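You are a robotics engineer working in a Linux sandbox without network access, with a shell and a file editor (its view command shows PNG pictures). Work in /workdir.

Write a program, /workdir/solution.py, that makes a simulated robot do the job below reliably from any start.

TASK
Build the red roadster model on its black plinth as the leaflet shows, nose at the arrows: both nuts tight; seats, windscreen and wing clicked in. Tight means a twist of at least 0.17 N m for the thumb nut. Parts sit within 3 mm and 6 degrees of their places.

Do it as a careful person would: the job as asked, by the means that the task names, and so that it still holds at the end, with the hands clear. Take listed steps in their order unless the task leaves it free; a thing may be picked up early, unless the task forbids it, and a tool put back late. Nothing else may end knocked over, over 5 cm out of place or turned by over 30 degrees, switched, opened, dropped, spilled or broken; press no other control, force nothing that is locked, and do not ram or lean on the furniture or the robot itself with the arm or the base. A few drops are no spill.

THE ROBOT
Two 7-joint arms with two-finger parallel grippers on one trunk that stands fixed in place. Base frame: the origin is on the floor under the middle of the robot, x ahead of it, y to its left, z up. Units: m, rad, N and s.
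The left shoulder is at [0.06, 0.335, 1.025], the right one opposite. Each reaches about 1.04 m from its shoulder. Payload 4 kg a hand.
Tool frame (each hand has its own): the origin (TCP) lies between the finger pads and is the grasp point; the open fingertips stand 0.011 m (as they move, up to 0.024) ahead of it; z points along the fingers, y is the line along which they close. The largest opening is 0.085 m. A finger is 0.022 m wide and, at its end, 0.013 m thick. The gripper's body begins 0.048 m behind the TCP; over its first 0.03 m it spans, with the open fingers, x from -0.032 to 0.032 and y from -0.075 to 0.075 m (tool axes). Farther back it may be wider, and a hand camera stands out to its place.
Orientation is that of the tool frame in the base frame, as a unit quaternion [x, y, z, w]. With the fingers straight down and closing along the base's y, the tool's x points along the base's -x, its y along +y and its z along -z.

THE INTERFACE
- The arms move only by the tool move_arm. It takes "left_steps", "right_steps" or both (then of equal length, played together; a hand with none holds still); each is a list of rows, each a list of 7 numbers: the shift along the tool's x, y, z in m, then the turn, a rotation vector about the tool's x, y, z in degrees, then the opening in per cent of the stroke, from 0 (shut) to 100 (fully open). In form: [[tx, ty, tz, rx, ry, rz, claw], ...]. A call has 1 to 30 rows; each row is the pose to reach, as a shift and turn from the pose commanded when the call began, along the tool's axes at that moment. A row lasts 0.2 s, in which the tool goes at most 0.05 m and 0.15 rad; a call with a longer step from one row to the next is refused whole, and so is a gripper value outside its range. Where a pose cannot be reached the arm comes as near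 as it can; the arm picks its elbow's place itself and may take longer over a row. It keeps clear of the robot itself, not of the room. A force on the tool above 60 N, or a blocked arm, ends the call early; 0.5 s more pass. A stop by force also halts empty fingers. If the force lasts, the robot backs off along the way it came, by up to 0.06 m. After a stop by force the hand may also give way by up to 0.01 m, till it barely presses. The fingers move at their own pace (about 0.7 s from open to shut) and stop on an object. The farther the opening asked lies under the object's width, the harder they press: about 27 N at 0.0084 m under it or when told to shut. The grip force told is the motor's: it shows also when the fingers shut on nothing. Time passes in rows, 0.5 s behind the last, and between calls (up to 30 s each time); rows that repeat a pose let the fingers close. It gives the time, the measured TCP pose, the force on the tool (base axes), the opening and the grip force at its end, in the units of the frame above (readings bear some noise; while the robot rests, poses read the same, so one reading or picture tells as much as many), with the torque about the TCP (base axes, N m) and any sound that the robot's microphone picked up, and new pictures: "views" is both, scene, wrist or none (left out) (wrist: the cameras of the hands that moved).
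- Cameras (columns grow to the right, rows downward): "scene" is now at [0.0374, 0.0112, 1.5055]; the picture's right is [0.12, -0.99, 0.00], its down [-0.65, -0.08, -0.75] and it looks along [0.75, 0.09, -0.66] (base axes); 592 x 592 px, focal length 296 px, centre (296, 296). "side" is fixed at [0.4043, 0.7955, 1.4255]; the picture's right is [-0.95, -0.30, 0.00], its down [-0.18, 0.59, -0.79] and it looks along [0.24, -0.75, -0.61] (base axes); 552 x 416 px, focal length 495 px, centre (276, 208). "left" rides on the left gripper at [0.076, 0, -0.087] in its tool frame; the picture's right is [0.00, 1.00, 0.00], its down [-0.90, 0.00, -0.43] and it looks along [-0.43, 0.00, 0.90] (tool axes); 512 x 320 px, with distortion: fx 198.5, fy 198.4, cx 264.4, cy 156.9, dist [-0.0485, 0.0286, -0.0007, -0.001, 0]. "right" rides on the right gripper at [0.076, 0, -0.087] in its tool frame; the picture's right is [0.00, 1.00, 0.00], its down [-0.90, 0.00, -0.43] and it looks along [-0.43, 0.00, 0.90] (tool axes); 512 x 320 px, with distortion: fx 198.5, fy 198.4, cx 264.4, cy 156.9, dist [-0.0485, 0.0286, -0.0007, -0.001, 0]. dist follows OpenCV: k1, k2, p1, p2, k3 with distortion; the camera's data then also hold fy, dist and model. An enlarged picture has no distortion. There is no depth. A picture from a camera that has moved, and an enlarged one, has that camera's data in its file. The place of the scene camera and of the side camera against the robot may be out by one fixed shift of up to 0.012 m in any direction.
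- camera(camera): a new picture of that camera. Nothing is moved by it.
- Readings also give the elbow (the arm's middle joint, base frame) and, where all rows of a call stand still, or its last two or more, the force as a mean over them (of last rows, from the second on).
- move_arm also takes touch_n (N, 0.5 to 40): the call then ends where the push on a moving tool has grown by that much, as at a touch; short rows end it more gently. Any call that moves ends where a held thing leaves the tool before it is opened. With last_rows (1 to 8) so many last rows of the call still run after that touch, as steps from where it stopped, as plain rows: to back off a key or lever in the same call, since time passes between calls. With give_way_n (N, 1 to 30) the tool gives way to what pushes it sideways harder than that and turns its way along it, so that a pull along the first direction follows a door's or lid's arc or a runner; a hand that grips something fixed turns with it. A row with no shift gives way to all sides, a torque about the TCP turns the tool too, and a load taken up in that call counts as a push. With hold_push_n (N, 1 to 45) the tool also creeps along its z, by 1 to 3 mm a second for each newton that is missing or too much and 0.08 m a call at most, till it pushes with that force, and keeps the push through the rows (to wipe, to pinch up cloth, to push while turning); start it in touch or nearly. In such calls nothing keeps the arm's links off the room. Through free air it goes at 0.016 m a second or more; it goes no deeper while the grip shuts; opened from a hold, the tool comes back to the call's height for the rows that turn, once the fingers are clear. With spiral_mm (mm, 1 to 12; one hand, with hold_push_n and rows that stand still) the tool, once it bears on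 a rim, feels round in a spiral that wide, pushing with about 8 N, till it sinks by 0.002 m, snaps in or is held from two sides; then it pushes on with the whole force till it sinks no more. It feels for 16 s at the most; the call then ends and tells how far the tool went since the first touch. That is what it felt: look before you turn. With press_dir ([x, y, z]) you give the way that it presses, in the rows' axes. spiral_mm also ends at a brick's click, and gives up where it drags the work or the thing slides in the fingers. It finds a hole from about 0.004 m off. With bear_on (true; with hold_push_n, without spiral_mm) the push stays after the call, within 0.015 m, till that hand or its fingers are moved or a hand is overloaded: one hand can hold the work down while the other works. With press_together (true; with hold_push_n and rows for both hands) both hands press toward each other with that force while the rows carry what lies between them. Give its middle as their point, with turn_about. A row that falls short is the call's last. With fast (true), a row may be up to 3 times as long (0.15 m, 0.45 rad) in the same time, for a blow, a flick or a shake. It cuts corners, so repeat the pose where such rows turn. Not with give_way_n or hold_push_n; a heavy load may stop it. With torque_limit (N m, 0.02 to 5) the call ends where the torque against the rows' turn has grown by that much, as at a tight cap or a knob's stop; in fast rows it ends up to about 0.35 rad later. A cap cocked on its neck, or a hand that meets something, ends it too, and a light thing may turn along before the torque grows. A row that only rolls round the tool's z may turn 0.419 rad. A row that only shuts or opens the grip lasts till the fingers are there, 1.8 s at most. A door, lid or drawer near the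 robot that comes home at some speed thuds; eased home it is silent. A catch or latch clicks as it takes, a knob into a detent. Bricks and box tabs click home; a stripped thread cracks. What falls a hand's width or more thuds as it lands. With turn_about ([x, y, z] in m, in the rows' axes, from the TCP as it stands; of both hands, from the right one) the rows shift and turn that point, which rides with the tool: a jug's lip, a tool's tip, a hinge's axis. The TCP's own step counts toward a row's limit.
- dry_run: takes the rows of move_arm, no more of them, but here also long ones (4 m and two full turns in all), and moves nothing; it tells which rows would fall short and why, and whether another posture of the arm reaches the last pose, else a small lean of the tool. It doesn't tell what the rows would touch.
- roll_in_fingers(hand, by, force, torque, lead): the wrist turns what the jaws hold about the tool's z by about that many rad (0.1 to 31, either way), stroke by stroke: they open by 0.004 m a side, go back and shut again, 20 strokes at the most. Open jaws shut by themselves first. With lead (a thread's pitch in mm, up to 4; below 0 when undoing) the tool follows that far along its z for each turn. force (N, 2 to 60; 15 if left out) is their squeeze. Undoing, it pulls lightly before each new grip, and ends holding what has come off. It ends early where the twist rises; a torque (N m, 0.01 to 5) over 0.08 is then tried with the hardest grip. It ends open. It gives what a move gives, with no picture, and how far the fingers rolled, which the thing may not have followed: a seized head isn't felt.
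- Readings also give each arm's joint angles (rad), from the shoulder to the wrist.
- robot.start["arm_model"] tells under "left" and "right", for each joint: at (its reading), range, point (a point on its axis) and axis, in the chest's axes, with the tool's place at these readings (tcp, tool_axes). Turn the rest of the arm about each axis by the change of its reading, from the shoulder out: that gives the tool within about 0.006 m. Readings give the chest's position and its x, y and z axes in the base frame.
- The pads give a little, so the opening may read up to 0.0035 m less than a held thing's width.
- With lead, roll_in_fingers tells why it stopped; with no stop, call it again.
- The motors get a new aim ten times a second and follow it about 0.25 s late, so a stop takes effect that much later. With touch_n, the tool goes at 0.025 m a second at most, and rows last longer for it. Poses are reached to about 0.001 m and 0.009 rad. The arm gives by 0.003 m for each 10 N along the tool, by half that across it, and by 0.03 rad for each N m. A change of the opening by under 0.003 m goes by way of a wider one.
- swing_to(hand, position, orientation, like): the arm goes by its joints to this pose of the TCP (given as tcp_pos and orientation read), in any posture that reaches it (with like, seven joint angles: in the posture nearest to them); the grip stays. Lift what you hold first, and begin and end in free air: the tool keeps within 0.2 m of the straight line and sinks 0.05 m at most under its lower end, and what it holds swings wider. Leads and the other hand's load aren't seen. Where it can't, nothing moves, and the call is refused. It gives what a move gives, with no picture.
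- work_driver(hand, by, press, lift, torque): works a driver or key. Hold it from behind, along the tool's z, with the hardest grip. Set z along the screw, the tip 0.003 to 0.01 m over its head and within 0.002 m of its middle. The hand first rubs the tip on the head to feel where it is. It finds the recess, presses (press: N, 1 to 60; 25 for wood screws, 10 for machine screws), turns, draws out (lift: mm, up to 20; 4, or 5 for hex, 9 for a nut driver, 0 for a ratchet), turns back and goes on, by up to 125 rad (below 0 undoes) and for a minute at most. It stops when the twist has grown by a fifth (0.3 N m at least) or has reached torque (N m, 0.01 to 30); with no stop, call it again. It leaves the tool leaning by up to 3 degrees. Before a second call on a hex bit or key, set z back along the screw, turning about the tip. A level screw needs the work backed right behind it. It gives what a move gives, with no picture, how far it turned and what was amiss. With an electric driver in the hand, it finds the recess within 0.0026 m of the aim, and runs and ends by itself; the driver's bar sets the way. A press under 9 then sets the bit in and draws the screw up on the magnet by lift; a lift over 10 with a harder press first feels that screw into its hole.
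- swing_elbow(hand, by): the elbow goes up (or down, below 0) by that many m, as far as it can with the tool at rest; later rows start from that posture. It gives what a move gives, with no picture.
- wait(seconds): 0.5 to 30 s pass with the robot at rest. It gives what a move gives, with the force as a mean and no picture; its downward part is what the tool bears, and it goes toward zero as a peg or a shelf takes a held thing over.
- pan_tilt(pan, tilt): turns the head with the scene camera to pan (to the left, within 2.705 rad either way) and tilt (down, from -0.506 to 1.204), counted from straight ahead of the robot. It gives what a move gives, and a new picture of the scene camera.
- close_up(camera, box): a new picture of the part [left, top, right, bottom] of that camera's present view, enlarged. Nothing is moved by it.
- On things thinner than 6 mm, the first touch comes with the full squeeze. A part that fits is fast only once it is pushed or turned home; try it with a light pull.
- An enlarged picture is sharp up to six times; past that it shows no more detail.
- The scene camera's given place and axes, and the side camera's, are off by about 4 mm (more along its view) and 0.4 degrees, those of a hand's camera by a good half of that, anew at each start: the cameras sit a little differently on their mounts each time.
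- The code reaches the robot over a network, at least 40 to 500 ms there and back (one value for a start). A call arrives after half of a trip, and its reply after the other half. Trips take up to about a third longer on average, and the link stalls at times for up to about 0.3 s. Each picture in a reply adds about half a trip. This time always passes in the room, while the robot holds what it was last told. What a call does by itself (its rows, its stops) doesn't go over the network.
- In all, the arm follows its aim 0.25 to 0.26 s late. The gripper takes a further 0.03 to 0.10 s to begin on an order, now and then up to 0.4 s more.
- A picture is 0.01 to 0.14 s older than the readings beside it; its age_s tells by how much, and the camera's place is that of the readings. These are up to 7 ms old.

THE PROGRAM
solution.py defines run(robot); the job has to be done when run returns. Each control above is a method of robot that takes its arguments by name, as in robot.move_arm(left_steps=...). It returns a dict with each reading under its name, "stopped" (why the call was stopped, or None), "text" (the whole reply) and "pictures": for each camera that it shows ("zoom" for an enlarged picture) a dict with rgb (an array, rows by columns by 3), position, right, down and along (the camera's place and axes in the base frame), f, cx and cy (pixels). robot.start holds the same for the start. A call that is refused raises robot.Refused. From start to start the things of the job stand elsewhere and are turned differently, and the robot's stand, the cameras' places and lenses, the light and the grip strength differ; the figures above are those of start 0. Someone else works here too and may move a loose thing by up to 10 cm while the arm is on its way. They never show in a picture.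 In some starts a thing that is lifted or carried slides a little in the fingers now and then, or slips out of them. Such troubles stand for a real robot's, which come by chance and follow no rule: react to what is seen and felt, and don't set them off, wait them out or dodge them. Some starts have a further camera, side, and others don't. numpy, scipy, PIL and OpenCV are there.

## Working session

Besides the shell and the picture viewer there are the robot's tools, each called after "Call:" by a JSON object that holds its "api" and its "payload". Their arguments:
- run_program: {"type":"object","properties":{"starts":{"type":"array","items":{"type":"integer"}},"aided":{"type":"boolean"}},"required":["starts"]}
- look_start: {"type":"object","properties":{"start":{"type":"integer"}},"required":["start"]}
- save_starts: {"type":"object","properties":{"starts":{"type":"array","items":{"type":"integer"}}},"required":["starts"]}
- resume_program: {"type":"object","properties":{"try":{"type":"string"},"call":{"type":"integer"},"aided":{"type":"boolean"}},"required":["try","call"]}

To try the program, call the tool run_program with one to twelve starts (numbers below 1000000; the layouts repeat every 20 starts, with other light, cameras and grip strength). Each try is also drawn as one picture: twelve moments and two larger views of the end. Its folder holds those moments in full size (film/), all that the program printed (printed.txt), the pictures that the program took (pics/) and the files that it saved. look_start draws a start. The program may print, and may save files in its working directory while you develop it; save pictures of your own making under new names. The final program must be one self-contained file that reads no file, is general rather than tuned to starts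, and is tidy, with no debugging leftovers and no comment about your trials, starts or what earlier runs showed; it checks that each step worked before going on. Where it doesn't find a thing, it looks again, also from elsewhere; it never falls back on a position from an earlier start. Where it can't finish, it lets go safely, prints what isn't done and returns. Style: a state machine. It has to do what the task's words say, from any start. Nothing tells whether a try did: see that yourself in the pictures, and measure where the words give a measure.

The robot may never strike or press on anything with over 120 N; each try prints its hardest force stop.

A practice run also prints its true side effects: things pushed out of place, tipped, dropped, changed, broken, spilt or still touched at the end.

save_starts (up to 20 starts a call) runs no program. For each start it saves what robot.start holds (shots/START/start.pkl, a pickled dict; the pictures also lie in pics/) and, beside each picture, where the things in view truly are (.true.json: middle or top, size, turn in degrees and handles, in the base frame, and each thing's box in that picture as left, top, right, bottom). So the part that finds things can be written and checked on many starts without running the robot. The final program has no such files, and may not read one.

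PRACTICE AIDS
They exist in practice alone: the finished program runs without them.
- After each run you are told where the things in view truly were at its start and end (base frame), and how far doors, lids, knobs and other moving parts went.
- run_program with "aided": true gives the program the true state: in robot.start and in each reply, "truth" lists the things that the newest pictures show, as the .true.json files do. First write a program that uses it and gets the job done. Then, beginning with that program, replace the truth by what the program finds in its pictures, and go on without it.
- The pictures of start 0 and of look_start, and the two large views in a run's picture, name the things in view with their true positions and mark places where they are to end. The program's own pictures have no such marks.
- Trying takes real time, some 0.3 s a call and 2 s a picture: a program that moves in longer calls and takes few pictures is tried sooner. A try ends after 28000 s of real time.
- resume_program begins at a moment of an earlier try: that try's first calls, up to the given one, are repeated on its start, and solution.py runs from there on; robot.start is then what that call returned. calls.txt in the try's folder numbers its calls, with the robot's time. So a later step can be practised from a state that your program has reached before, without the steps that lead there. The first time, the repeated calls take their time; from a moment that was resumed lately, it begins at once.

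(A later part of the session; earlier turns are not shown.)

```bash
cd /workdir && cat src/c_vision.py src/d_robot.py
```

```text
# ---------------------------------------------------------------------------------------------
# Pictures
# ---------------------------------------------------------------------------------------------

def camera_pose(picture):
    """The pose that the robot gives for a picture's camera: x right, y down, z ahead."""
    u, _, vt = np.linalg.svd(np.stack([picture[k] for k in ("right", "down", "along")], axis=1))
    return frame(u @ vt, 1000 * np.asarray(picture["position"], float))


def sample(image, uv):
    flat = uv.reshape(-1, 2).astype(np.float32)
    padded = np.vstack([flat, np.zeros((-len(flat) % 1000, 2), np.float32)]).reshape(-1, 1000, 2)
    values = cv2.remap(image, padded, None, cv2.INTER_LINEAR, borderMode=cv2.BORDER_CONSTANT)
    return values.reshape(padded.size // 2, -1)[:len(flat)].reshape(*uv.shape[:-1], -1)


def stitch(tiles):
    """One picture from overlapping close-ups of the same view, evened out in brightness."""
    if len(tiles) == 1:
        return tiles[0]
    f, size = max(tile["f"] for tile in tiles), np.array(tiles[0]["rgb"].shape[1::-1])
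    centres = np.array([(tile["cx"], tile["cy"]) for tile in tiles])
    scales = np.array([[f / tile["f"]] for tile in tiles])
    centre = (centres * scales).max(axis=0)
    whole = tuple(np.ceil(centre + ((size - centres) * scales).max(axis=0)).astype(int))
    ramps = [np.minimum(np.arange(n), np.arange(n)[::-1]).clip(0.01, 12) for n in size]
    feather = np.outer(ramps[1], ramps[0]).astype(np.float32)
    total, weights = np.zeros((*whole[::-1], 3), np.float32), np.zeros(whole[::-1], np.float32)
    for tile, own, scale in zip(tiles, centres, scales):
        warp = np.c_[scale * np.eye(2), centre - 0.5 - scale * (own - 0.5)]
        rgb = cv2.warpAffine(tile["rgb"].astype(np.float32), warp, whole, flags=cv2.INTER_CUBIC,
                             borderMode=cv2.BORDER_REPLICATE)
        weight = cv2.warpAffine(feather, warp, whole)
        both = (weight > 1) & (weights > 1)
        if both.any():
            rgb *= (total[both] / weights[both, None]).mean() / max(rgb[both].mean(), 1)
        total += rgb * weight[..., None]
        weights += weight
    gaps = weights < 1e-3
    rgb = total / np.maximum(weights, 1e-3)[..., None]
    nearest = distance_transform_edt(gaps, return_distances=False, return_indices=True)
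    return {**tiles[0], "rgb": rgb[tuple(nearest)].clip(0), "f": f, "cx": centre[0], "cy": centre[1]}


class Slack:
    """Small unknown steps along and about three axes, each expected within its spread."""

    def __init__(self, *spread):
        self.spread, self.x = np.maximum(spread, 0.001), np.zeros(6)


class Loose:
    """A pose known but for some slack; its joints are (slack, the frame that it counts in)."""

    def __init__(self, start, *joints):
        self.start, self.joints = start, list(joints)

    @property
    def pose(self):
        pose = self.start
        for slack, pivot in self.joints:
            pose = pivot @ step(slack.x) @ inverse(pivot) @ pose
        return pose

    def rates(self, points, gradients, slacks):
        """How fast points that ride along climb their gradients with each of some slacks."""
        rates = np.zeros((len(points), len(slacks), 6))
        for slack, pivot in self.joints:
            if slack in slacks:
                moments = np.radians(np.cross(points - pivot[:3, 3], gradients))
                rates[:, slacks.index(slack)] = np.c_[gradients @ pivot[:3, :3],
                                                      moments @ pivot[:3, :3]]
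        return rates.reshape(len(points), -1)


class Body(Loose):
    """A shape to be fitted; a fit tells which edge points show, and the share that are met."""

    def __init__(self, shape, start, *joints):
        super().__init__(start, *joints)
        self.shape, self.seen, self.score = shape, [], 0.0

    @property
    def count(self):
        return len(self.seen)

    @property
    def worth(self):
        """The score, marked down where few edge points show."""
        return self.score * self.count / (self.count + 10)


class View(Loose):
    """An enlarged picture. Its screens are the (shape, pose) that may hide what is looked for."""

    def __init__(self, picture, mount):
        given = camera_pose(picture)
        super().__init__(given, (mount, given))
        self.rgb, self.screens, self.maps, self.colours = picture["rgb"], [], {}, None
        self.f, self.centre = picture["f"], np.array([picture["cx"], picture["cy"]]) - 0.5
        self.limits = np.array(self.rgb.shape[1::-1]) - 1
        tones = cv2.GaussianBlur(np.log(self.rgb.astype(np.float32) + 25), (0, 0), 0.9)
        light = tones.mean(axis=2, keepdims=True)
        tones = light + 2 * (tones - light)
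        self.slopes = [cv2.Sobel(tones, -1, dx, 1 - dx, scale=0.125) for dx in (1, 0)]
        self.grain = float(np.median(np.linalg.norm(self.slopes[0], axis=2)))

    def pixels(self, local):
        """Where points given in the camera's frame show."""
        return local[..., :2] / np.maximum(local[..., 2:], 1.0) * self.f + self.centre

    def project(self, points):
        return self.pixels(carry(inverse(self.pose), points))

    def on_level(self, uv, height):
        """The points at a given height that show at some pixels."""
        uv, pose = np.asarray(uv, float), self.pose
        rays = np.concatenate([(uv - self.centre) / self.f, np.ones_like(uv[..., :1])], axis=-1)
        rays, eye = rays @ pose[:3, :3].T, pose[:3, 3]
        return eye + rays * (height - eye[2]) / np.minimum(rays[..., 2:], -1e-6)

    def shows(self, uv, margin=3):
        return np.all((uv >= margin) & (uv <= self.limits - margin), axis=-1)

    def edges(self, shape, pose, most=10000):
        """The edge points in this picture of a shape at a pose, thinned out to so many."""
        corners = self.project(carry(pose, shape.bounds))
        if np.any(corners.max(0) < 0) or np.any(corners.min(0) > self.limits):
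            return shape.no_edges
        edges = shape.edges_seen(pose, self.pose[:3, 3], self.screens, most)
        return edges.pick(self.shows(self.project(carry(pose, edges.points))))

    def trace(self, edges, pose):
        """The pixels of edge points, the directions across them, and how those go with a shift."""
        camera = self.pose
        to_camera = inverse(camera) @ pose
        local = carry(to_camera, edges.points)
        uv = self.pixels(local)
        along = unit(self.pixels(carry(to_camera, edges.points + 0.1 * edges.tangent)) - uv)
        across = along[:, ::-1] * [1, -1]
        gradients = np.c_[across, -(across * local[:, :2]).sum(1) / local[:, 2]]
        return uv, across, self.f / local[:, 2:] * gradients @ camera[:3, :3].T

    def strength(self, uv, across):
        """How strongly the picture changes across a direction, and not along it."""
        dx, dy = self.slopes if uv is None else (sample(slope, uv) for slope in self.slopes)
        nx, ny = across[..., :1], across[..., 1:]
        return np.maximum(np.linalg.norm(dx * nx + dy * ny, axis=-1)
                          - np.linalg.norm(dx * ny - dy * nx, axis=-1), 0)

    def clarity(self, strength):
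        """An edge's strength as a figure from 0 to 1."""
        return strength ** 2 / (strength ** 2 + (0.035 + 1.5 * self.grain) ** 2)

    def edges_near(self, uv, across, reach):
        """For each point, the offsets (px) and clarities of the best edges on a line across."""
        offsets = np.arange(-np.ceil(reach) - 1, np.ceil(reach) + 1.1, 0.5)
        line = uv[:, None] + offsets[:, None] * across[:, None]
        aside = 1.5 * across[:, None, ::-1] * [1, -1]
        level = np.mean([self.strength(line + k * aside, across[:, None]) for k in (-1, 1)], axis=0)
        before, here, after = level[:, :-4], level[:, 2:-2], level[:, 4:]
        peak = (here >= level[:, 1:-3]) & (here > level[:, 3:-1])
        finer = np.clip(0.5 * (after - before) / np.maximum(2 * here - before - after, 1e-9), -1, 1)
        best = np.argsort(-np.where(peak, here, 0), axis=1)[:, :5]
        return (np.take_along_axis(offsets[2:-2] + finer, best, 1),
                np.take_along_axis(np.where(peak, self.clarity(here), 0), best, 1))

    def edge_maps(self, slack):
        """For each of eight directions, the clearest edge within `slack` px of each pixel."""
        if "sharp" not in self.maps:
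            ways = circle((0, 0, 0), 1, n=16)[:8, :2].astype(np.float32)
            self.maps["sharp"] = [(255 * self.clarity(self.strength(None, way))).astype(np.uint8)
                                  for way in ways]
        if slack not in self.maps:
            disc = cv2.getStructuringElement(cv2.MORPH_ELLIPSE, (2 * slack + 1,) * 2)
            self.maps[slack] = np.stack([cv2.GaussianBlur(cv2.dilate(sharp, disc), (0, 0), slack / 2)
                                         for sharp in self.maps["sharp"]])
        return self.maps[slack]

    def cells(self, poses, points):
        """The rows and columns at which some points of a thing show in each of many poses."""
        poses = (inverse(self.pose) @ poses).astype(np.float32)
        local = points.astype(np.float32) @ poses[:, :3, :3].swapaxes(1, 2) + poses[:, None, :3, 3]
        uv = np.rint(self.pixels(local)).clip(0, self.limits).astype(int)
        return uv[..., 1], uv[..., 0]

    def rate(self, edges, pose, poses, slack):
        """How well edges seen at one pose are met, within `slack` mm, at each of many near it."""
        _, across, gradients = self.trace(edges, pose)
        ways = np.rint(np.arctan2(across[:, 1], across[:, 0]) / np.pi * 8).astype(int) % 8
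        scale = np.median(np.linalg.norm(gradients, axis=1))
        maps = self.edge_maps(int(np.clip(round(0.7 * slack * scale), 1, 8)))
        return maps[(ways, *self.cells(poses, edges.points))] @ edges.weight / 255


def align(bodies, views, slacks, reach):
    """Sets the slacks so that the bodies' edges lie on those within `reach` mm in the views."""
    spread = np.concatenate([slack.spread for slack in slacks])
    for wide in (reach, max(reach / 2.5, 0.8), 0.8):
        rows = []
        for (number, body), view in itertools.product(enumerate(bodies), views):
            pose = body.pose
            edges = view.edges(body.shape, pose)
            if len(edges.index) < 3:
                continue
            points = carry(pose, edges.points)
            uv, across, gradients = view.trace(edges, pose)
            scale = np.linalg.norm(gradients, axis=1)
            rates = body.rates(points, gradients, slacks) - view.rates(points, gradients, slacks)
            rows.append((*view.edges_near(uv, across, max(wide * np.median(scale), 3)), rates,
                         scale[:, None], edges.weight, edges.points, np.full(len(uv), number)))
        if not rows:
            return
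        offsets, clarity, rates, scale, weight, seen, owner = map(np.concatenate, zip(*rows))
        x = np.concatenate([slack.x for slack in slacks])
        noise, misses = np.hypot(0.15 * scale, 0.5), offsets
        for blur in np.geomspace(wide / 1.6, wide / 5, 8):
            belief = clarity * np.exp(-0.5 * (misses / np.hypot(blur * scale, 0.5)) ** 2)
            belief *= 0.1 * weight[:, None] / noise ** 2 / (belief.sum(1, keepdims=True) + 0.15)
            change = np.linalg.solve((rates.T * belief.sum(1)) @ rates + np.diag(spread ** -2.0),
                                     rates.T @ (belief * offsets).sum(1) - x / spread ** 2)
            misses = offsets - (rates @ change)[:, None]
        for slack, six in zip(slacks, (x + change).reshape(-1, 6)):
            slack.x = six
    met = (clarity * np.exp(-0.5 * (misses / (2 * noise)) ** 2)).max(axis=1)
    for number, body in enumerate(bodies):
        own = owner == number
        body.seen, body.score = seen[own], met[own] @ weight[own] / max(weight[own].sum(), 1)


def fit_near(shape, views, pose, spread, pivot, reach=2.0):
    """Fits a shape close to a given pose; `spread` counts in the frame `pivot`."""
    slack = Slack(*spread)
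    body = Body(shape, pose, (slack, pivot))
    align([body], views, [slack], reach)
    return body


def fit_around(shape, views, pose, spread, pivot, leeway):
    """Like fit_near, but first tries all steps up to `leeway`, in mm and degrees."""
    best = fit_near(shape, views, pose, spread, pivot)
    lever = np.linalg.norm(carry(inverse(pivot) @ pose, shape.skin), axis=1).mean()
    spans = np.array(leeway, float) * np.repeat([1, np.radians(lever)], 3)
    slack = max(1.2, (np.prod(2 * spans[spans > 0]) / 12000) ** (1 / np.count_nonzero(spans)))
    steps = np.array(list(itertools.product(*(
        np.linspace(-limit, limit, 2 * int(np.ceil(span / slack)) + 1)
        for limit, span in zip(leeway, spans)))))
    moves = np.tile(np.eye(4), (len(steps), 1, 1))
    moves[:, :3, :3] = Rotation.from_rotvec(steps[:, 3:], degrees=True).as_matrix()
    moves[:, :3, 3] = steps[:, :3]
    poses, ratings = pivot @ moves @ inverse(pivot) @ pose, np.zeros(len(moves))
    for view in views:
        edges = view.edges(shape, pose, 250)
        if len(edges.index) >= 10:
            ratings += view.rate(edges, pose, poses, slack)
    for start in distinct(poses, ratings, shape, 3, 2.5):
        fit = fit_near(shape, views, start, spread, start @ inverse(pose) @ pivot, max(2.0, slack))
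        if fit.worth > 1.04 * best.worth:
            best = fit
    return best


def distinct(poses, ratings, shape, count, distance):
    """The best rated poses that lie some distance from each other."""
    marks = shape.centre + np.vstack([np.diag(shape.size), -np.diag(shape.size)]) / 2
    order = np.argsort(-ratings)[:2000]
    places = marks @ poses[order, :3, :3].swapaxes(1, 2) + poses[order, None, :3, 3]
    chosen = []
    while len(order) and len(chosen) < count:
        chosen.append(poses[order[0]])
        far = np.linalg.norm(places - places[0], axis=2).max(axis=1) > distance
        order, places = order[far], places[far]
    return chosen


# ---------------------------------------------------------------------------------------------
# The robot
# ---------------------------------------------------------------------------------------------

FULLY_OPEN = 85.0
WRIST_TO_TCP, UPPER_ARM, FOREARM = 309.5, 421.0, 314.0
LONGEST_REACH, WIDEST_TWIST, SHARPEST_BEND = 727.0, 140.0, 108.0
HANGING = turn(x=180)


class Setback(Exception):
    """A step has not worked out."""


class Link:
    """The robot's controls and latest readings, and how many catches hold by what was heard."""

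    def __init__(self, robot):
        self.robot, self.readings, self.catches = robot, dict(robot.start), 0

    def call(self, control, **arguments):
        try:
            reply = getattr(self.robot, control)(**arguments)
        except self.robot.Refused as refusal:
            raise Setback(f"{control} was refused: {refusal}") from refusal
        self.readings.update(reply)
        heard = reply.get("heard") or ""
        self.catches += heard.count("snap") + heard.count("click") - heard.count("pop")
        return reply


class Camera:
    """A camera that rides on something; `mount` is how far its given pose is off."""

    def __init__(self, link, name, carrier, doubt):
        picture = link.readings["pictures"][name]
        self.link, self.name, self.carrier = link, name, carrier
        self.eye, self.mount = inverse(carrier.pose) @ camera_pose(picture), Slack(*np.repeat(doubt, 3))
        self.f, self.centre = picture["f"], np.array([picture["cx"], picture["cy"]])
        self.bulge = picture.get("dist", (0, 0))[:2]
        self.size = np.array(picture["rgb"].shape[1::-1])

    @property
    def pose(self):
        return self.carrier.pose @ self.eye @ step(self.mount.x)

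    def look(self, points, detail):
        """A view of some points with at least `detail` pixels to the mm, if the lens allows."""
        local = carry(inverse(self.pose), points)
        depth = np.maximum(local[:, 2:], 30.0)
        rays = local[:, :2] / depth
        off = np.minimum((rays ** 2).sum(1, keepdims=True), 2.0)
        uv = rays * (1 + self.bulge[0] * off + self.bulge[1] * off ** 2) * self.f + self.centre
        low, high = uv.min(0).clip(0, self.size - 20), uv.max(0).clip(20, self.size)
        extent = np.maximum(high - low, 1) / self.size
        counts = np.ceil(extent * np.clip(detail * np.median(depth) / self.f, 1, 5.5) - 0.02)
        counts = np.maximum(counts, 1).astype(int)
        span = self.size * np.clip(np.max(extent / (0.94 * counts + 0.06)), 1 / 6, 1)
        tiles = []
        for place in itertools.product(*map(range, counts)):
            middle = (low + high) / 2 + 0.94 * span * (place - (counts - 1) / 2)
            corner = (middle - span / 2).clip(0, self.size - span)
            window = [int(round(edge)) for edge in (*corner, *(corner + span))]
            reply = self.link.call("close_up", camera=self.name, box=window)
            tiles.append(reply["pictures"]["zoom"])
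        return View(stitch(tiles), self.mount)


class Head:
    """The head with the scene camera."""

    def __init__(self, link):
        self.link, self.pose = link, camera_pose(link.readings["pictures"]["scene"])
        self.camera = Camera(link, "scene", self, (6.0, 0.4))

    def turn_to(self, pan, tilt):
        """Turns the head, and gives its whole view."""
        reply = self.link.call("pan_tilt", pan=float(np.radians(pan)), tilt=float(np.radians(tilt)))
        self.pose = camera_pose(reply["pictures"]["scene"])
        return View(reply["pictures"]["scene"], self.camera.mount)


def bend(a, b):
    """The shortest turn from one direction to another, as a rotation vector."""
    axis = np.cross(a, b)
    return unit(axis) * np.degrees(np.arctan2(np.linalg.norm(axis), np.dot(a, b)))


def attitude(pose):
    """A tool's lean from hanging straight down, as a rotation vector, and the heading of its x."""
    lean = bend(-UP, pose[:3, 2])
    return lean, heading(turn(*-lean)[:3, :3] @ pose[:3, 0])


def tool_pose(position, lean, yaw):
    return shift(*position) @ turn(*lean) @ turn(z=yaw) @ HANGING


def wrapped(angle):
    return (angle + 180) % 360 - 180


class Arm:
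    """An arm with its gripper and camera.

    Rows count from the pose last commanded, which the tool meets only to within the steps of
    its motors. So that pose is kept in `order`, and drawn towards the readings as they come.
    `aim` is the opening asked of the fingers, and `load` the width of what they should hold.
    """

    def __init__(self, link, name):
        self.link, self.name, self.side = link, name, 1 if name == "left" else -1
        model, chest = link.readings["arm_model"][name], link.readings["chest position"]
        self.shoulder = 1000 * (np.array(chest) + model["point"][1])
        self.wrist_way = -np.sign(np.dot(model["axis"][6], model["tool_axes"][2]))
        self.camera = Camera(link, name, self, (2.5, 0.3))
        self.order, self.trust, self.aim, self.load = self.pose, 1.0, FULLY_OPEN, 0.0

    def reading(self, what):
        return self.link.readings[f"{self.name}_{what}"]

    @property
    def pose(self):
        return frame(Rotation.from_quat(self.reading("orientation")).as_matrix(),
                     1000 * np.array(self.reading("tcp_pos")))

    @property
    def opening(self):
        return 1000 * self.reading("opening")

    @property
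    def force(self):
        return np.array(self.reading("contact_force"))

    @property
    def holding(self):
        return self.opening > 0.45 * self.load > 0

    def hand(self):
        """The hand as it stands now, as shapes with their poses."""
        return [(fingers_shape(round(self.opening)), self.pose), (palm_shape(), self.pose)]

    def span(self, pose):
        """The line from the shoulder to the wrist."""
        return carry(pose, (0, 0, -WRIST_TO_TCP)) - self.shoulder

    def twist(self, pose):
        """How far the wrist is turned from having its camera face away from the shoulder."""
        return wrapped(attitude(pose)[1] - heading(self.span(pose)))

    def reaches(self, pose):
        span = self.span(pose)
        length = np.linalg.norm(span)
        if not 300 < length < LONGEST_REACH or abs(self.twist(pose)) > WIDEST_TWIST:
            return False
        along = (length ** 2 + FOREARM ** 2 - UPPER_ARM ** 2) / (2 * length)
        upward = unit(UP - span * span[2] / length ** 2)
        forearm = unit(span / length * along - upward * np.sqrt(FOREARM ** 2 - along ** 2))
        return forearm @ pose[:3, 2] > np.cos(np.radians(SHARPEST_BEND))

    def strain(self, pose):
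        """How awkward a pose is for the arm; about 1 near each of its limits."""
        return (self.twist(pose) / WIDEST_TWIST) ** 4 + np.exp(
            (np.linalg.norm(self.span(pose)) - LONGEST_REACH) / 20)

    def within_reach(self, pose):
        """The pose itself, or one drawn level towards the shoulder if it lies too far."""
        span = self.span(pose)
        excess = np.linalg.norm(span[:2]) - np.sqrt((LONGEST_REACH + 1) ** 2 - span[2] ** 2)
        return shift(*(-max(excess, 0) * unit(span[:2]))) @ pose

    def vantage(self, point, bearing, tilt, distance, yaw, aside=0.0):
        """The pose in which the camera sees a point from some bearing and tilt off the vertical.

        `aside` sets the point off the middle of the picture, so that the hand need lean less.
        """
        sight = -(turn(z=bearing) @ turn(y=tilt))[:3, 2]
        hanging = turn(z=yaw) @ HANGING
        lean = bend(hanging[:3, :3] @ (-0.25, aside, 1), sight)
        return tool_pose(point - distance * sight, lean, yaw) @ shift(*-self.camera.eye[:3, 3])

    def path(self, goals, pace):
        """Poses a row apart through some goals, never turning the wrist past its stop."""
        here, poses = self.order, []
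        joint = self.wrist_way * np.degrees(self.reading("joint angles")[6])
        twist = joint + wrapped(self.twist(here) - joint)
        for goal in goals:
            (lean, yaw), (to_lean, to_yaw) = attitude(here), attitude(goal)
            swing = wrapped(to_yaw - yaw)
            sweep = wrapped(heading(self.span(goal)) - heading(self.span(here)))
            if abs(swing) > 30:
                unwound = self.twist(goal) - twist + sweep
                swing = unwound + wrapped(swing - unwound)
            way = goal[:3, 3] - here[:3, 3]
            angle = np.linalg.norm(to_lean - lean) + abs(swing)
            rows = max(np.linalg.norm(way) / pace, angle / min(pace, 8))
            paces = np.ones(int(np.ceil(rows)) + 1 if rows > 1 else 1)
            paces[[0, -1]] = 0.5
            poses += [tool_pose(here[:3, 3] + share * way, lean + share * (to_lean - lean),
                                yaw + share * swing) for share in np.cumsum(paces) / paces.sum()]
            here, twist = goal, twist + swing - sweep
        return [self.within_reach(pose) for pose in poses]

    def play(self, poses, **options):
        """Runs through poses, one to a row, and tells whether a touch ended that early."""
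        for first in range(0, len(poses), 30):
            chunk, start = poses[first:first + 30], self.order
            steps = [as_step(inverse(start) @ pose) for pose in chunk]
            rows = [[*map(float, six[:3] / 1000), *map(float, six[3:]), 100 * self.aim / FULLY_OPEN]
                    for six in steps]
            reply = self.link.call("move_arm", **{f"{self.name}_steps": rows}, **options)
            self.order, stopped = chunk[-1], reply["stopped"]
            if stopped or "hold_push_n" in options:
                self.recount()
            if self.load and not self.holding:
                raise Setback("it has left the fingers")
            if stopped and not options:
                raise Setback(stopped)
            if stopped or "hold_push_n" in options:
                return True
        self.follow(sum(apart(start, self.order)))
        return False

    def follow(self, moved):
        """Draws the order towards the reading, the more so the less it can be trusted."""
        miss = as_step(inverse(self.order) @ self.pose)
        if np.linalg.norm(self.force) > 2.5:
            return
        if np.linalg.norm(miss) > 3:
            self.recount()
        elif moved > 2:
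            self.trust = 1 + 1 / (1 / self.trust + (moved / 300) ** 2 + 0.02)
            self.order = self.order @ step(miss / self.trust)

    def recount(self):
        """Takes the order anew from the readings, where the robot has changed it by itself."""
        force, along = self.force, self.pose[:3, 2]
        given = 0.15 * (force + (force @ along) * along) * (np.linalg.norm(force) > 2)
        self.order, self.trust = shift(*-given) @ self.pose, 1.0

    def move(self, *goals, pace=40.0, rest=1, **options):
        poses = self.path(goals, pace)
        return self.play(poses + poses[-1:] * rest, **options)

    def set_fingers(self, opening):
        self.aim = float(np.clip(opening, 0, FULLY_OPEN))
        self.play([self.order])

    def press(self, way, force, rows=8, **options):
        """Pushes along a direction of the base frame with some force, and eases off."""
        way = [float(share) for share in way @ self.order[:3, :3]]
        self.play([self.order] * rows, hold_push_n=force, press_dir=way, **options)
        self.move(self.pose)
```

```bash
cd /workdir && cat src/e_kit.py src/f_search.py
```

```text
# ---------------------------------------------------------------------------------------------
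# The parts, how they are held and where they belong
# ---------------------------------------------------------------------------------------------

X, Y, Z = (1, 0, 0), (0, 1, 0), (0, 0, 1)


@dataclass
class Grip:
    """A place for the fingers' ends on a part: the way they close, and its width there.

    The fingers come open by `play`. They may come at a cant, which the part then follows.
    """
    at: tuple
    closing: tuple
    width: float
    cants: tuple = (0,)
    play: float = 10.0

    def tool(self, roll, flip, deeper=0.0):
        """The tool's pose on the part; it comes from above, or rolled about the closing line."""
        approach = unit(np.cross(self.closing, np.cross(self.closing, X if self.closing == Z else Z)))
        square = frame(np.c_[np.cross(self.closing, approach), self.closing, approach], self.at)
        return square @ turn(y=roll) @ turn(z=flip) @ shift(z=deeper - fingertip(self.width))


@dataclass(eq=False)
class Kind:
    """A sort of part.

    grips serve to fit it; spares serve only to pick it up when it has fallen over. rest is its
    pose over the spot where it is laid out, and so many turns about its z look alike.
    """
    name: str
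    shape: Shape
    grips: list = field(default_factory=list)
    spares: list = field(default_factory=list)
    rest: np.ndarray = field(default_factory=shift)
    turns: int = 1
    rolls: bool = False
    stand: Shape = None

    @property
    def likenesses(self):
        return [turn(z=360 * k / self.turns) for k in range(self.turns)]

    def laid_out(self):
        """The shape that stands on the spot where it is laid out."""
        solids = [Solid(carry(self.rest, each.points), each.colour, each.radius) for each in self.shape.solids]
        marks = [Mark(carry(self.rest, each.points), each.normal) for each in self.shape.marks]
        return Shape(solids + (self.stand.solids if self.stand else []), marks)

    def righted(self, pose):
        """Of the poses that look alike when a thing can roll, the most upright one."""
        return pose @ turn(y=self.rolls * heading(pose[2, [2, 0]]))


@dataclass(eq=False)
class Part:
    """A part with its seat on its host, into which it sinks by `depth`.

    It comes down over its berth, which lies beside the seat where it would rub on its way, and
    goes in with its bias. It rides with its base, which is the arm that holds it, or its host
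    once it is fitted. `seen` are the points of it that showed when it was last measured.
    """
    name: str
    kind: Kind
    host: "Part" = None
    seat: np.ndarray = None
    depth: float = 0.0
    clicks: bool = False
    thread: float = 0.0
    berth: tuple = (0, 0)
    bias: tuple = (0, 0)
    base: object = None
    offset: np.ndarray = None
    seen: np.ndarray = None
    last_seen: np.ndarray = None
    tight: bool = False

    @property
    def shape(self):
        return self.kind.shape

    @property
    def known(self):
        return self.offset is not None

    @property
    def pose(self):
        return self.offset if self.base is None else self.base.pose @ self.offset

    @property
    def centre(self):
        return carry(self.pose, self.shape.centre)

    @property
    def fitted(self):
        return self.host is None or self.base is self.host

    @property
    def target(self):
        return self.host.pose @ self.seat

    @property
    def height(self):
        """How far it is above its seat."""
        return (inverse(self.target) @ self.pose)[2, 3]

    @property
    def on_stud(self):
        return self.thread and self.height < self.thread + 1.5 and self.off_seat(self.height) < 2.5

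    def off_seat(self, height=0.0):
        """How far what is seen of it is from where it would be at some height over the seat."""
        pose, goal = self.pose, self.target @ shift(z=height)
        points = self.shape.hull if self.seen is None or not len(self.seen) else self.seen
        points = [(0, 0, 0), (0, 0, 15)] if self.thread else points
        points = points * np.array(Y) if self.kind.rolls else points
        return np.linalg.norm(carry(pose, points) - carry(goal, points), axis=1).max()

    def put(self, pose, base=None):
        self.base, self.offset = base, pose if base is None else inverse(base.pose) @ pose

    def forget(self):
        if self.known:
            self.last_seen, self.base, self.offset = self.centre, None, None


def flank_kind(name, side):
    cants = (0, 4, 7, 9, 11, 13, 15, 18)
    closing = tuple(unit((0, 1, side * 0.065)))
    return Kind(name, flank_shape(side),
                [Grip((x, side * 51.5, 17), closing, 12.3, cants) for x in (-4, 0, -8)],
                [Grip((x, side * 47, top / 2), Z, top) for x, top in ((48, 44), (-52, 46), (25, 42))]
                + [Grip((x, side * 43.5, 22), Y, 32) for x in (48, -52)])


def roadster():
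    """The plinth, and the parts in the order of the leaflet."""
    plinth = Part("plinth", Kind("plinth", plinth_shape(), rest=shift(z=11.6)))
    pan = Kind("floor pan", pan_shape(), [Grip((x, 0, 7), Y, 44) for x in (49, -55)],
               [Grip((x, 0, 8), Y, 55.5) for x in (128, -120)])
    wheels = Kind("wheel set", wheels_shape(), [Grip((0, 54.4, 5), Y, 15)],
                  [Grip((0, y, 0), X, width) for y, width in ((0, 12), (54.4, 44))],
                  shift(z=21.9), turns=2, rolls=True)
    dashboard = Kind("dashboard", dashboard_shape(), [Grip((0, y, 28), X, 14) for y in (-3, -25)],
                     [Grip((0, y, 21.4), Z, 43) for y in (0, -30, 30)] + [Grip((0, -20, 12), X, 14)])
    console = Kind("centre console", console_shape(), [Grip((x, 0, 8), Y, 12) for x in (-3, -14, 12)],
                   [Grip((x, 0, top / 2), Z, top) for x, top in ((20, 20.7), (-16, 17))]
                   + [Grip((0, 0, 7), X, 49.7), Grip((16, 0, 8), Y, 12)])
    seat = Kind("seat", seat_shape(), [Grip((-10, 0, z), Y, 28.8) for z in (25, 31)],
                [Grip((9, 0, 5.3), Z, 10.6), Grip((1.2, 0, 5), X, 35), Grip((6, 0, 5), Y, 28.8),
                 Grip((-11.7, 0, 26), X, 11)])
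    bonnet = Kind("bonnet", bonnet_shape(), [Grip((x, 0, 4), Y, 56) for x in (-10, -35, 15)]
                  + [Grip((-26, 0, 25.5), way, 25.8) for way in (Y, X)],
                  [Grip((x, 0, top / 2), Z, top) for x, top in ((3, 24), (-50, 22))])
    deck = Kind("rear deck", deck_shape(), [Grip((x, 0, 5), Y, 56) for x in (8, 32, -20)],
                [Grip((x, 0, top / 2), Z, top) for x, top in ((-2, 28), (-25, 27))])
    nut = Kind("thumb nut", nut_shape(), [Grip((0, 0, 2), Y, 24.5)], [Grip((8, 0, 5.2), Z, 10.3)], turns=12)
    windscreen = Kind("windscreen", windscreen_shape(),
                      [Grip((2.5 - 0.75 * z, y, z), (0.8, 0, 0.6), 2, (0, 4, 7, 10), 5.5)
                       for y, z in ((0, 13), (0, 17), (8, 15), (-8, 15))],
                      [Grip((-7.5, y, 13.2), (-0.6, 0, 0.8), 34.5) for y in (32, -32)]
                      + [Grip((-7.3, y, 13), (0.8, 0, 0.6), 2) for y in (32, -32)],
                      shift(z=10.4) @ turn(y=-5.2), stand=windscreen_stand_shape())
    wing = Kind("wing", wing_shape(), [Grip((0, 0, z), X, 21.7) for z in (-11, -8)],
                [Grip((0, 34, -2), X, 21.7), Grip((0, 32, -2), Z, 4), Grip((0, 0, -20), Y, 5)],
                shift(z=29.9), turns=2, stand=wing_stand_shape())
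    hoop = Kind("roll hoop", hoop_shape(), [Grip((0, y, z), X, 4.8) for y, z in ((23.5, -14), (17, -5.5))],
                [Grip((0, 20, -24), Y, 4.8), Grip((0, 0, -22), Y, 44.8)],
                shift(z=36.4), turns=2, stand=hoop_stand_shape())
    pan = Part("floor pan", pan, plinth, shift(0.35, 0, 6.1), 65)
    dashboard = Part("dashboard", dashboard, pan, shift(26.6, 0, 4), 8.4, berth=(-1.5, 0))
    deck = Part("rear deck", deck, pan, shift(-94, 0, 24.95), 40.2)
    return plinth, [
        pan,
        Part("front wheel set", wheels, pan, shift(91.4, 0, 15.95), 12),
        Part("rear wheel set", wheels, pan, shift(-88.1, 0, 15.95), 12),
        dashboard,
        Part("centre console", console, pan, shift(-7.65, 0, 4), 7),
        Part("left seat", seat, pan, shift(-20, 24, 4), 6, clicks=True),
        Part("right seat", seat, pan, shift(-20, -24, 4), 6, clicks=True),
        Part("bonnet", bonnet, pan, shift(92.5, 0, 24.95), 40.2, berth=(0.8, 0), bias=(0.8, 0)),
        deck,
        Part("front nut", nut, plinth, shift(66.9, 0, 60.8), 10.4, thread=6.4),
        Part("rear nut", nut, plinth, shift(-66.9, 0, 60.8), 10.4, thread=6.4),
        *(Part(name, flank_kind(name, side), pan, shift(0.85, side * 1.0, 4), 9.3,
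               berth=(1.6, side * 2.5), bias=(0.3, side * 0.5))
          for name, side in (("left flank", 1), ("right flank", -1))),
        Part("windscreen", windscreen, dashboard, shift(0, 0, 43.3), 10, clicks=True),
        Part("wing", wing, deck, shift(-33.3, 0, 43.15), 12, clicks=True),
        Part("roll hoop", hoop, deck, shift(46.5, 0, 46.55), 12),
    ]


# ---------------------------------------------------------------------------------------------
# Finding things
# ---------------------------------------------------------------------------------------------

# Each colour, lit and shaded, against the board's wood: logs of lightness, red/green, blue/green.
TINTS = np.array([(WOOD, 0.05, 0, 0), (WOOD, -0.3, 0.02, -0.03), (GREY, 0.05, -0.13, 0.26),
                  (GREY, -0.25, -0.08, 0.2), (DARK, -0.75, -0.13, 0.27), (DARK, -1.2, 0, 0.1),
                  (RED, -0.75, 1.25, 0.2), (RED, -1, 0.7, 0), (RED, -0.3, 0.5, 0.25),
                  (ORANGE, -0.3, 0.28, -0.24), (ORANGE, -0.9, 0.3, -0.3),
                  (BROWN, -0.2, 0.11, -0.07), (BROWN, -0.9, 0.18, -0.08)])
PITCH = 3.0


def colours(view, bare):
    """The colour of each pixel, judged against bare spots of the board, or else the grey table."""
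    logs = np.log(cv2.GaussianBlur(view.rgb.astype(np.float32), (0, 0), 1.0) + 6)
    tints = logs @ np.float32([[0.1, 1, 0], [0.1, -1, -1], [0.1, 0, 1]])
    uv = view.project(bare)
    samples = (TINTS[:, 1:] * (0.3, 1, 1)).astype(np.float32)
    if view.shows(uv).sum() > 10:
        tints -= np.median(sample(tints, uv[view.shows(uv)]), axis=0)
    else:
        tints -= np.median(tints, axis=(0, 1)) - samples[TINTS[:, 0] == GREY][0]
    misses = [((tints - tint) ** 2).sum(axis=2) for tint in samples]
    return TINTS[:, 0].astype(np.uint8)[np.argmin(misses, axis=0)]


def grown(mask, pixels):
    disc = cv2.getStructuringElement(cv2.MORPH_ELLIPSE, (2 * int(abs(pixels) + 0.5) + 1,) * 2)
    return (cv2.dilate if pixels > 0 else cv2.erode)(mask.astype(np.uint8), disc) > 0


def blots(mask):
    """The outlines of the patches of a mask, largest first."""
    found = cv2.findContours(mask.astype(np.uint8), cv2.RETR_EXTERNAL, cv2.CHAIN_APPROX_SIMPLE)[0]
    return [contour[:, 0] for contour in sorted(found, key=cv2.contourArea, reverse=True)]


def dark_slabs(view, length, width):
    """The poses of all level dark rectangles in a view, if they have a given size."""
    light, eye = view.rgb.mean(axis=2), view.pose[:3, 3]
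    for share in (0.5, 0.4, 0.62, 0.3, 0.75):
        thin = 0.012 * view.f
        for blot in blots(grown(grown(light < share * np.median(light), -thin), thin))[:8]:
            rim = view.on_level(blot, eye[2] - 1000)[:, :2].astype(np.float32)
            middle, sides, angle = cv2.minAreaRect(rim)
            scale = length / max(*sides, 1)
            if (0.4 < scale < 1.3 and 0.9 < scale * min(sides) / width < 1.2
                    and cv2.contourArea(rim) > 0.8 * np.prod(sides)):
                top = eye + scale * np.r_[middle - eye[:2], -1000]
                yield shift(*top) @ turn(z=angle + 90 * (sides[1] > sides[0]))


def unexplained(view, shape, scale):
    """Where a view has the colours of a shape, and no known thing accounts for them."""
    expected = np.full(view.colours.shape, WOOD, np.uint8)
    solids = [(carry(pose, solid.points), solid.colour)
              for thing, pose in view.screens for solid in thing.solids]
    for points, colour in sorted(solids, key=lambda solid: solid[0][:, 2].max()):
        rim = cv2.convexHull(view.project(points).clip(-9999, 9999).astype(np.int32))
        cv2.fillConvexPoly(expected, rim, colour)
    own = {solid.colour for solid in shape.solids} - {CHROME} or {GREY, DARK}
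    return np.any([(view.colours == colour) & ~grown(np.isin(expected, (colour, CHROME)), 4 * scale)
                   for colour in own], axis=0)


def attitudes(shape, downs, turns=1):
    """The turns that bring one of a shape's directions down, with any heading."""
    count = int(np.ceil(np.pi * shape.size.max() / (1.3 * PITCH) / turns))
    tilts = [turn(*bend(down + (1e-4, 0, 0), -UP)) for down in np.array(downs, float)]
    return [turn(z=360 * k / count / turns) @ tilt for tilt in tilts for k in range(count)]


def stable_sides(shape):
    """The directions that point down when a shape lies freely on a level."""
    planes = ConvexHull(shape.hull).equations
    normals, heights = planes[:, :3], -planes @ np.r_[shape.core.mean(axis=0), 1]
    lowest = np.where(normals @ normals.T > 0.85, heights, np.inf).argmin(axis=1)
    return normals[lowest == np.arange(len(normals))]


def all_sides(count=300):
    z = np.linspace(-1, 1, count)
    around = np.arange(count) * np.pi * (3 - np.sqrt(5))
    return np.c_[np.sqrt(1 - z * z) * np.cos(around), np.sqrt(1 - z * z) * np.sin(around), z]


def crowded(shape, pose, view, error):
    """Whether a shape would take up the room of a thing known in a view."""
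    return any(overlap(shape, pose, *thing, error) for thing in view.screens)


def scan(shape, views, turns, low, high, count):
    """The likeliest poses of a shape whose middle and underside lie between two corners.

    Space is carved by the shape's colours in all views. The poses whose core keeps to what is
    left are then rated by their edges.
    """
    rim = np.linalg.norm(shape.size) * np.array([0.5, 0.5, 0]) + 3 * PITCH
    axes = [np.arange(a, b, PITCH) for a, b in zip(low - rim, high + rim + (0, 0, 2 * rim[0]))]
    axes[2] = axes[2][:45]
    space = np.stack(np.meshgrid(*axes, indexing="ij", copy=False), axis=-1, dtype=np.float32)
    hint = np.zeros(space.shape[:3], np.float32)
    for view in views:
        scale = view.f / np.linalg.norm(view.pose[:3, 3] - (low + high) / 2)
        chart = grown(unexplained(view, shape, scale), 2 * scale) + 0.5
        chart = np.minimum(chart * grown(view.colours != WOOD, 2 * scale), 1).astype(np.float32)
        hint += (sample(chart - 0.5, view.project(space))[..., 0] + 0.5) / len(views)
    inside = np.all((space[..., :2] >= low[:2]) & (space[..., :2] <= high[:2]), axis=-1)
    spots = np.flatnonzero(inside & maximum_filter(hint > 0.7, 5))
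    space, strides = space.reshape(-1, 3), np.array(hint.strides) // hint.itemsize
    anchor, groups = shape.core[np.linalg.norm(shape.core - shape.centre, axis=1).argmin()], []
    for pose in turns:
        pose = pose @ shift(*-anchor)
        under = carry(pose, shape.hull)[:, 2].min()
        heights = space[spots, 2] + under
        left = spots[(heights >= low[2] - PITCH / 2) & (heights < high[2] + PITCH / 2)]
        total = np.zeros(len(left), np.float32)
        for k, offset in enumerate(np.rint(carry(pose, shape.core) / PITCH).astype(int) @ strides):
            total = total + hint.take(left + offset, mode="clip")
            keep = total >= 0.8 * k - 0.6
            left, total = left[keep], total[keep]
            if not len(left):
                break
        places = space[left].astype(float)
        places[:, 2] = np.clip(places[:, 2] + under, low[2], high[2]) - under
        patches = (places[:, :2] // 100) @ (1, 100)
        for own in (patches == patch for patch in np.unique(patches)):
            groups.append((total[own] / len(shape.core), pose, places[own]))
    found, ratings = [], []
    for shares, pose, places in sorted(groups, key=lambda group: -group[0].max())[:900]:
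        poses = np.tile(pose, (len(places), 1, 1))
        poses[:, :3, 3] += places
        middle, rating = poses[shares.argmax()], np.zeros(len(poses))
        for view in views:
            edges = view.edges(shape, middle, 150)
            if len(edges.index) >= 10:
                rating += view.rate(edges, middle, poses, PITCH) / (edges.weight.sum() + 5)
        best = np.argsort(-rating * shares)[:10]
        found.append(poses[best])
        ratings.append((rating * shares)[best])
    best = distinct(np.vstack(found), np.concatenate(ratings), shape, 5 * count, 8) if found else []
    return itertools.islice((pose for pose in best if not crowded(shape, pose, views[0], 6)), count)


def board_outline(view, plinth):
    """The corners of the board, which is the wood that shows round the plinth."""
    level = plinth.pose @ inverse(plinth.kind.rest)
    ring = carry(level, (plinth.shape.skin * (1.08, 1.2, 0))[plinth.shape.skin[:, 2] < 0])
    wood = grown(grown(colours(view, ring) == WOOD, -3), 3)
    patches = cv2.connectedComponents(wood.astype(np.uint8))[1]
    touched = np.bincount(patches[view.cells(np.eye(4)[None], ring)].ravel()) > len(ring) / 20
    rim = view.on_level(np.vstack(blots(wood & np.isin(patches, np.flatnonzero(touched)))), level[2, 3])
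    corners = cv2.boxPoints(cv2.minAreaRect(rim[:, :2].astype(np.float32)))
    return np.c_[corners, np.full(4, level[2, 3])]


def find_upright(kinds, view, low, high):
    """Fits of some kinds of parts as they may stand on the board, the most telling first."""
    fits = []
    for kind in kinds:
        shape = kind.laid_out
        for pose in scan(shape, [view], attitudes(shape, [-UP], kind.turns), low, high, 6):
            fit = fit_near(shape, [view], pose, (4, 4, 0.1, 0.05, 0.05, 4), pose, 3.5)
            if fit.worth > 0.5:
                fits.append((kind, fit))
    return sorted(fits, key=lambda found: -(found[1].score - 0.45) * found[1].count)


def find_anyhow(kind, views, low, high):
    """The best fit of a kind of part that may stand, lie on a side or lean on something."""
    shape, best = kind.shape, Body(kind.shape, np.eye(4))
    for downs in ([-UP], stable_sides(shape), all_sides()):
        for pose in scan(shape, views, attitudes(shape, downs), low, high, 10):
            for reach in (5.0, 2.0):
                fit = fit_near(shape, views, pose, (4, 4, 4, 6, 6, 6), pose @ shift(*shape.centre), reach)
                pose = fit.pose
            if (fit.worth > 1.03 * best.worth and carry(pose, shape.hull)[:, 2].min() > low[2] - 3
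                    and not crowded(shape, pose, views[0], 3)):
                best = fit
        if best.worth > 0.7:
            break
    return best
```

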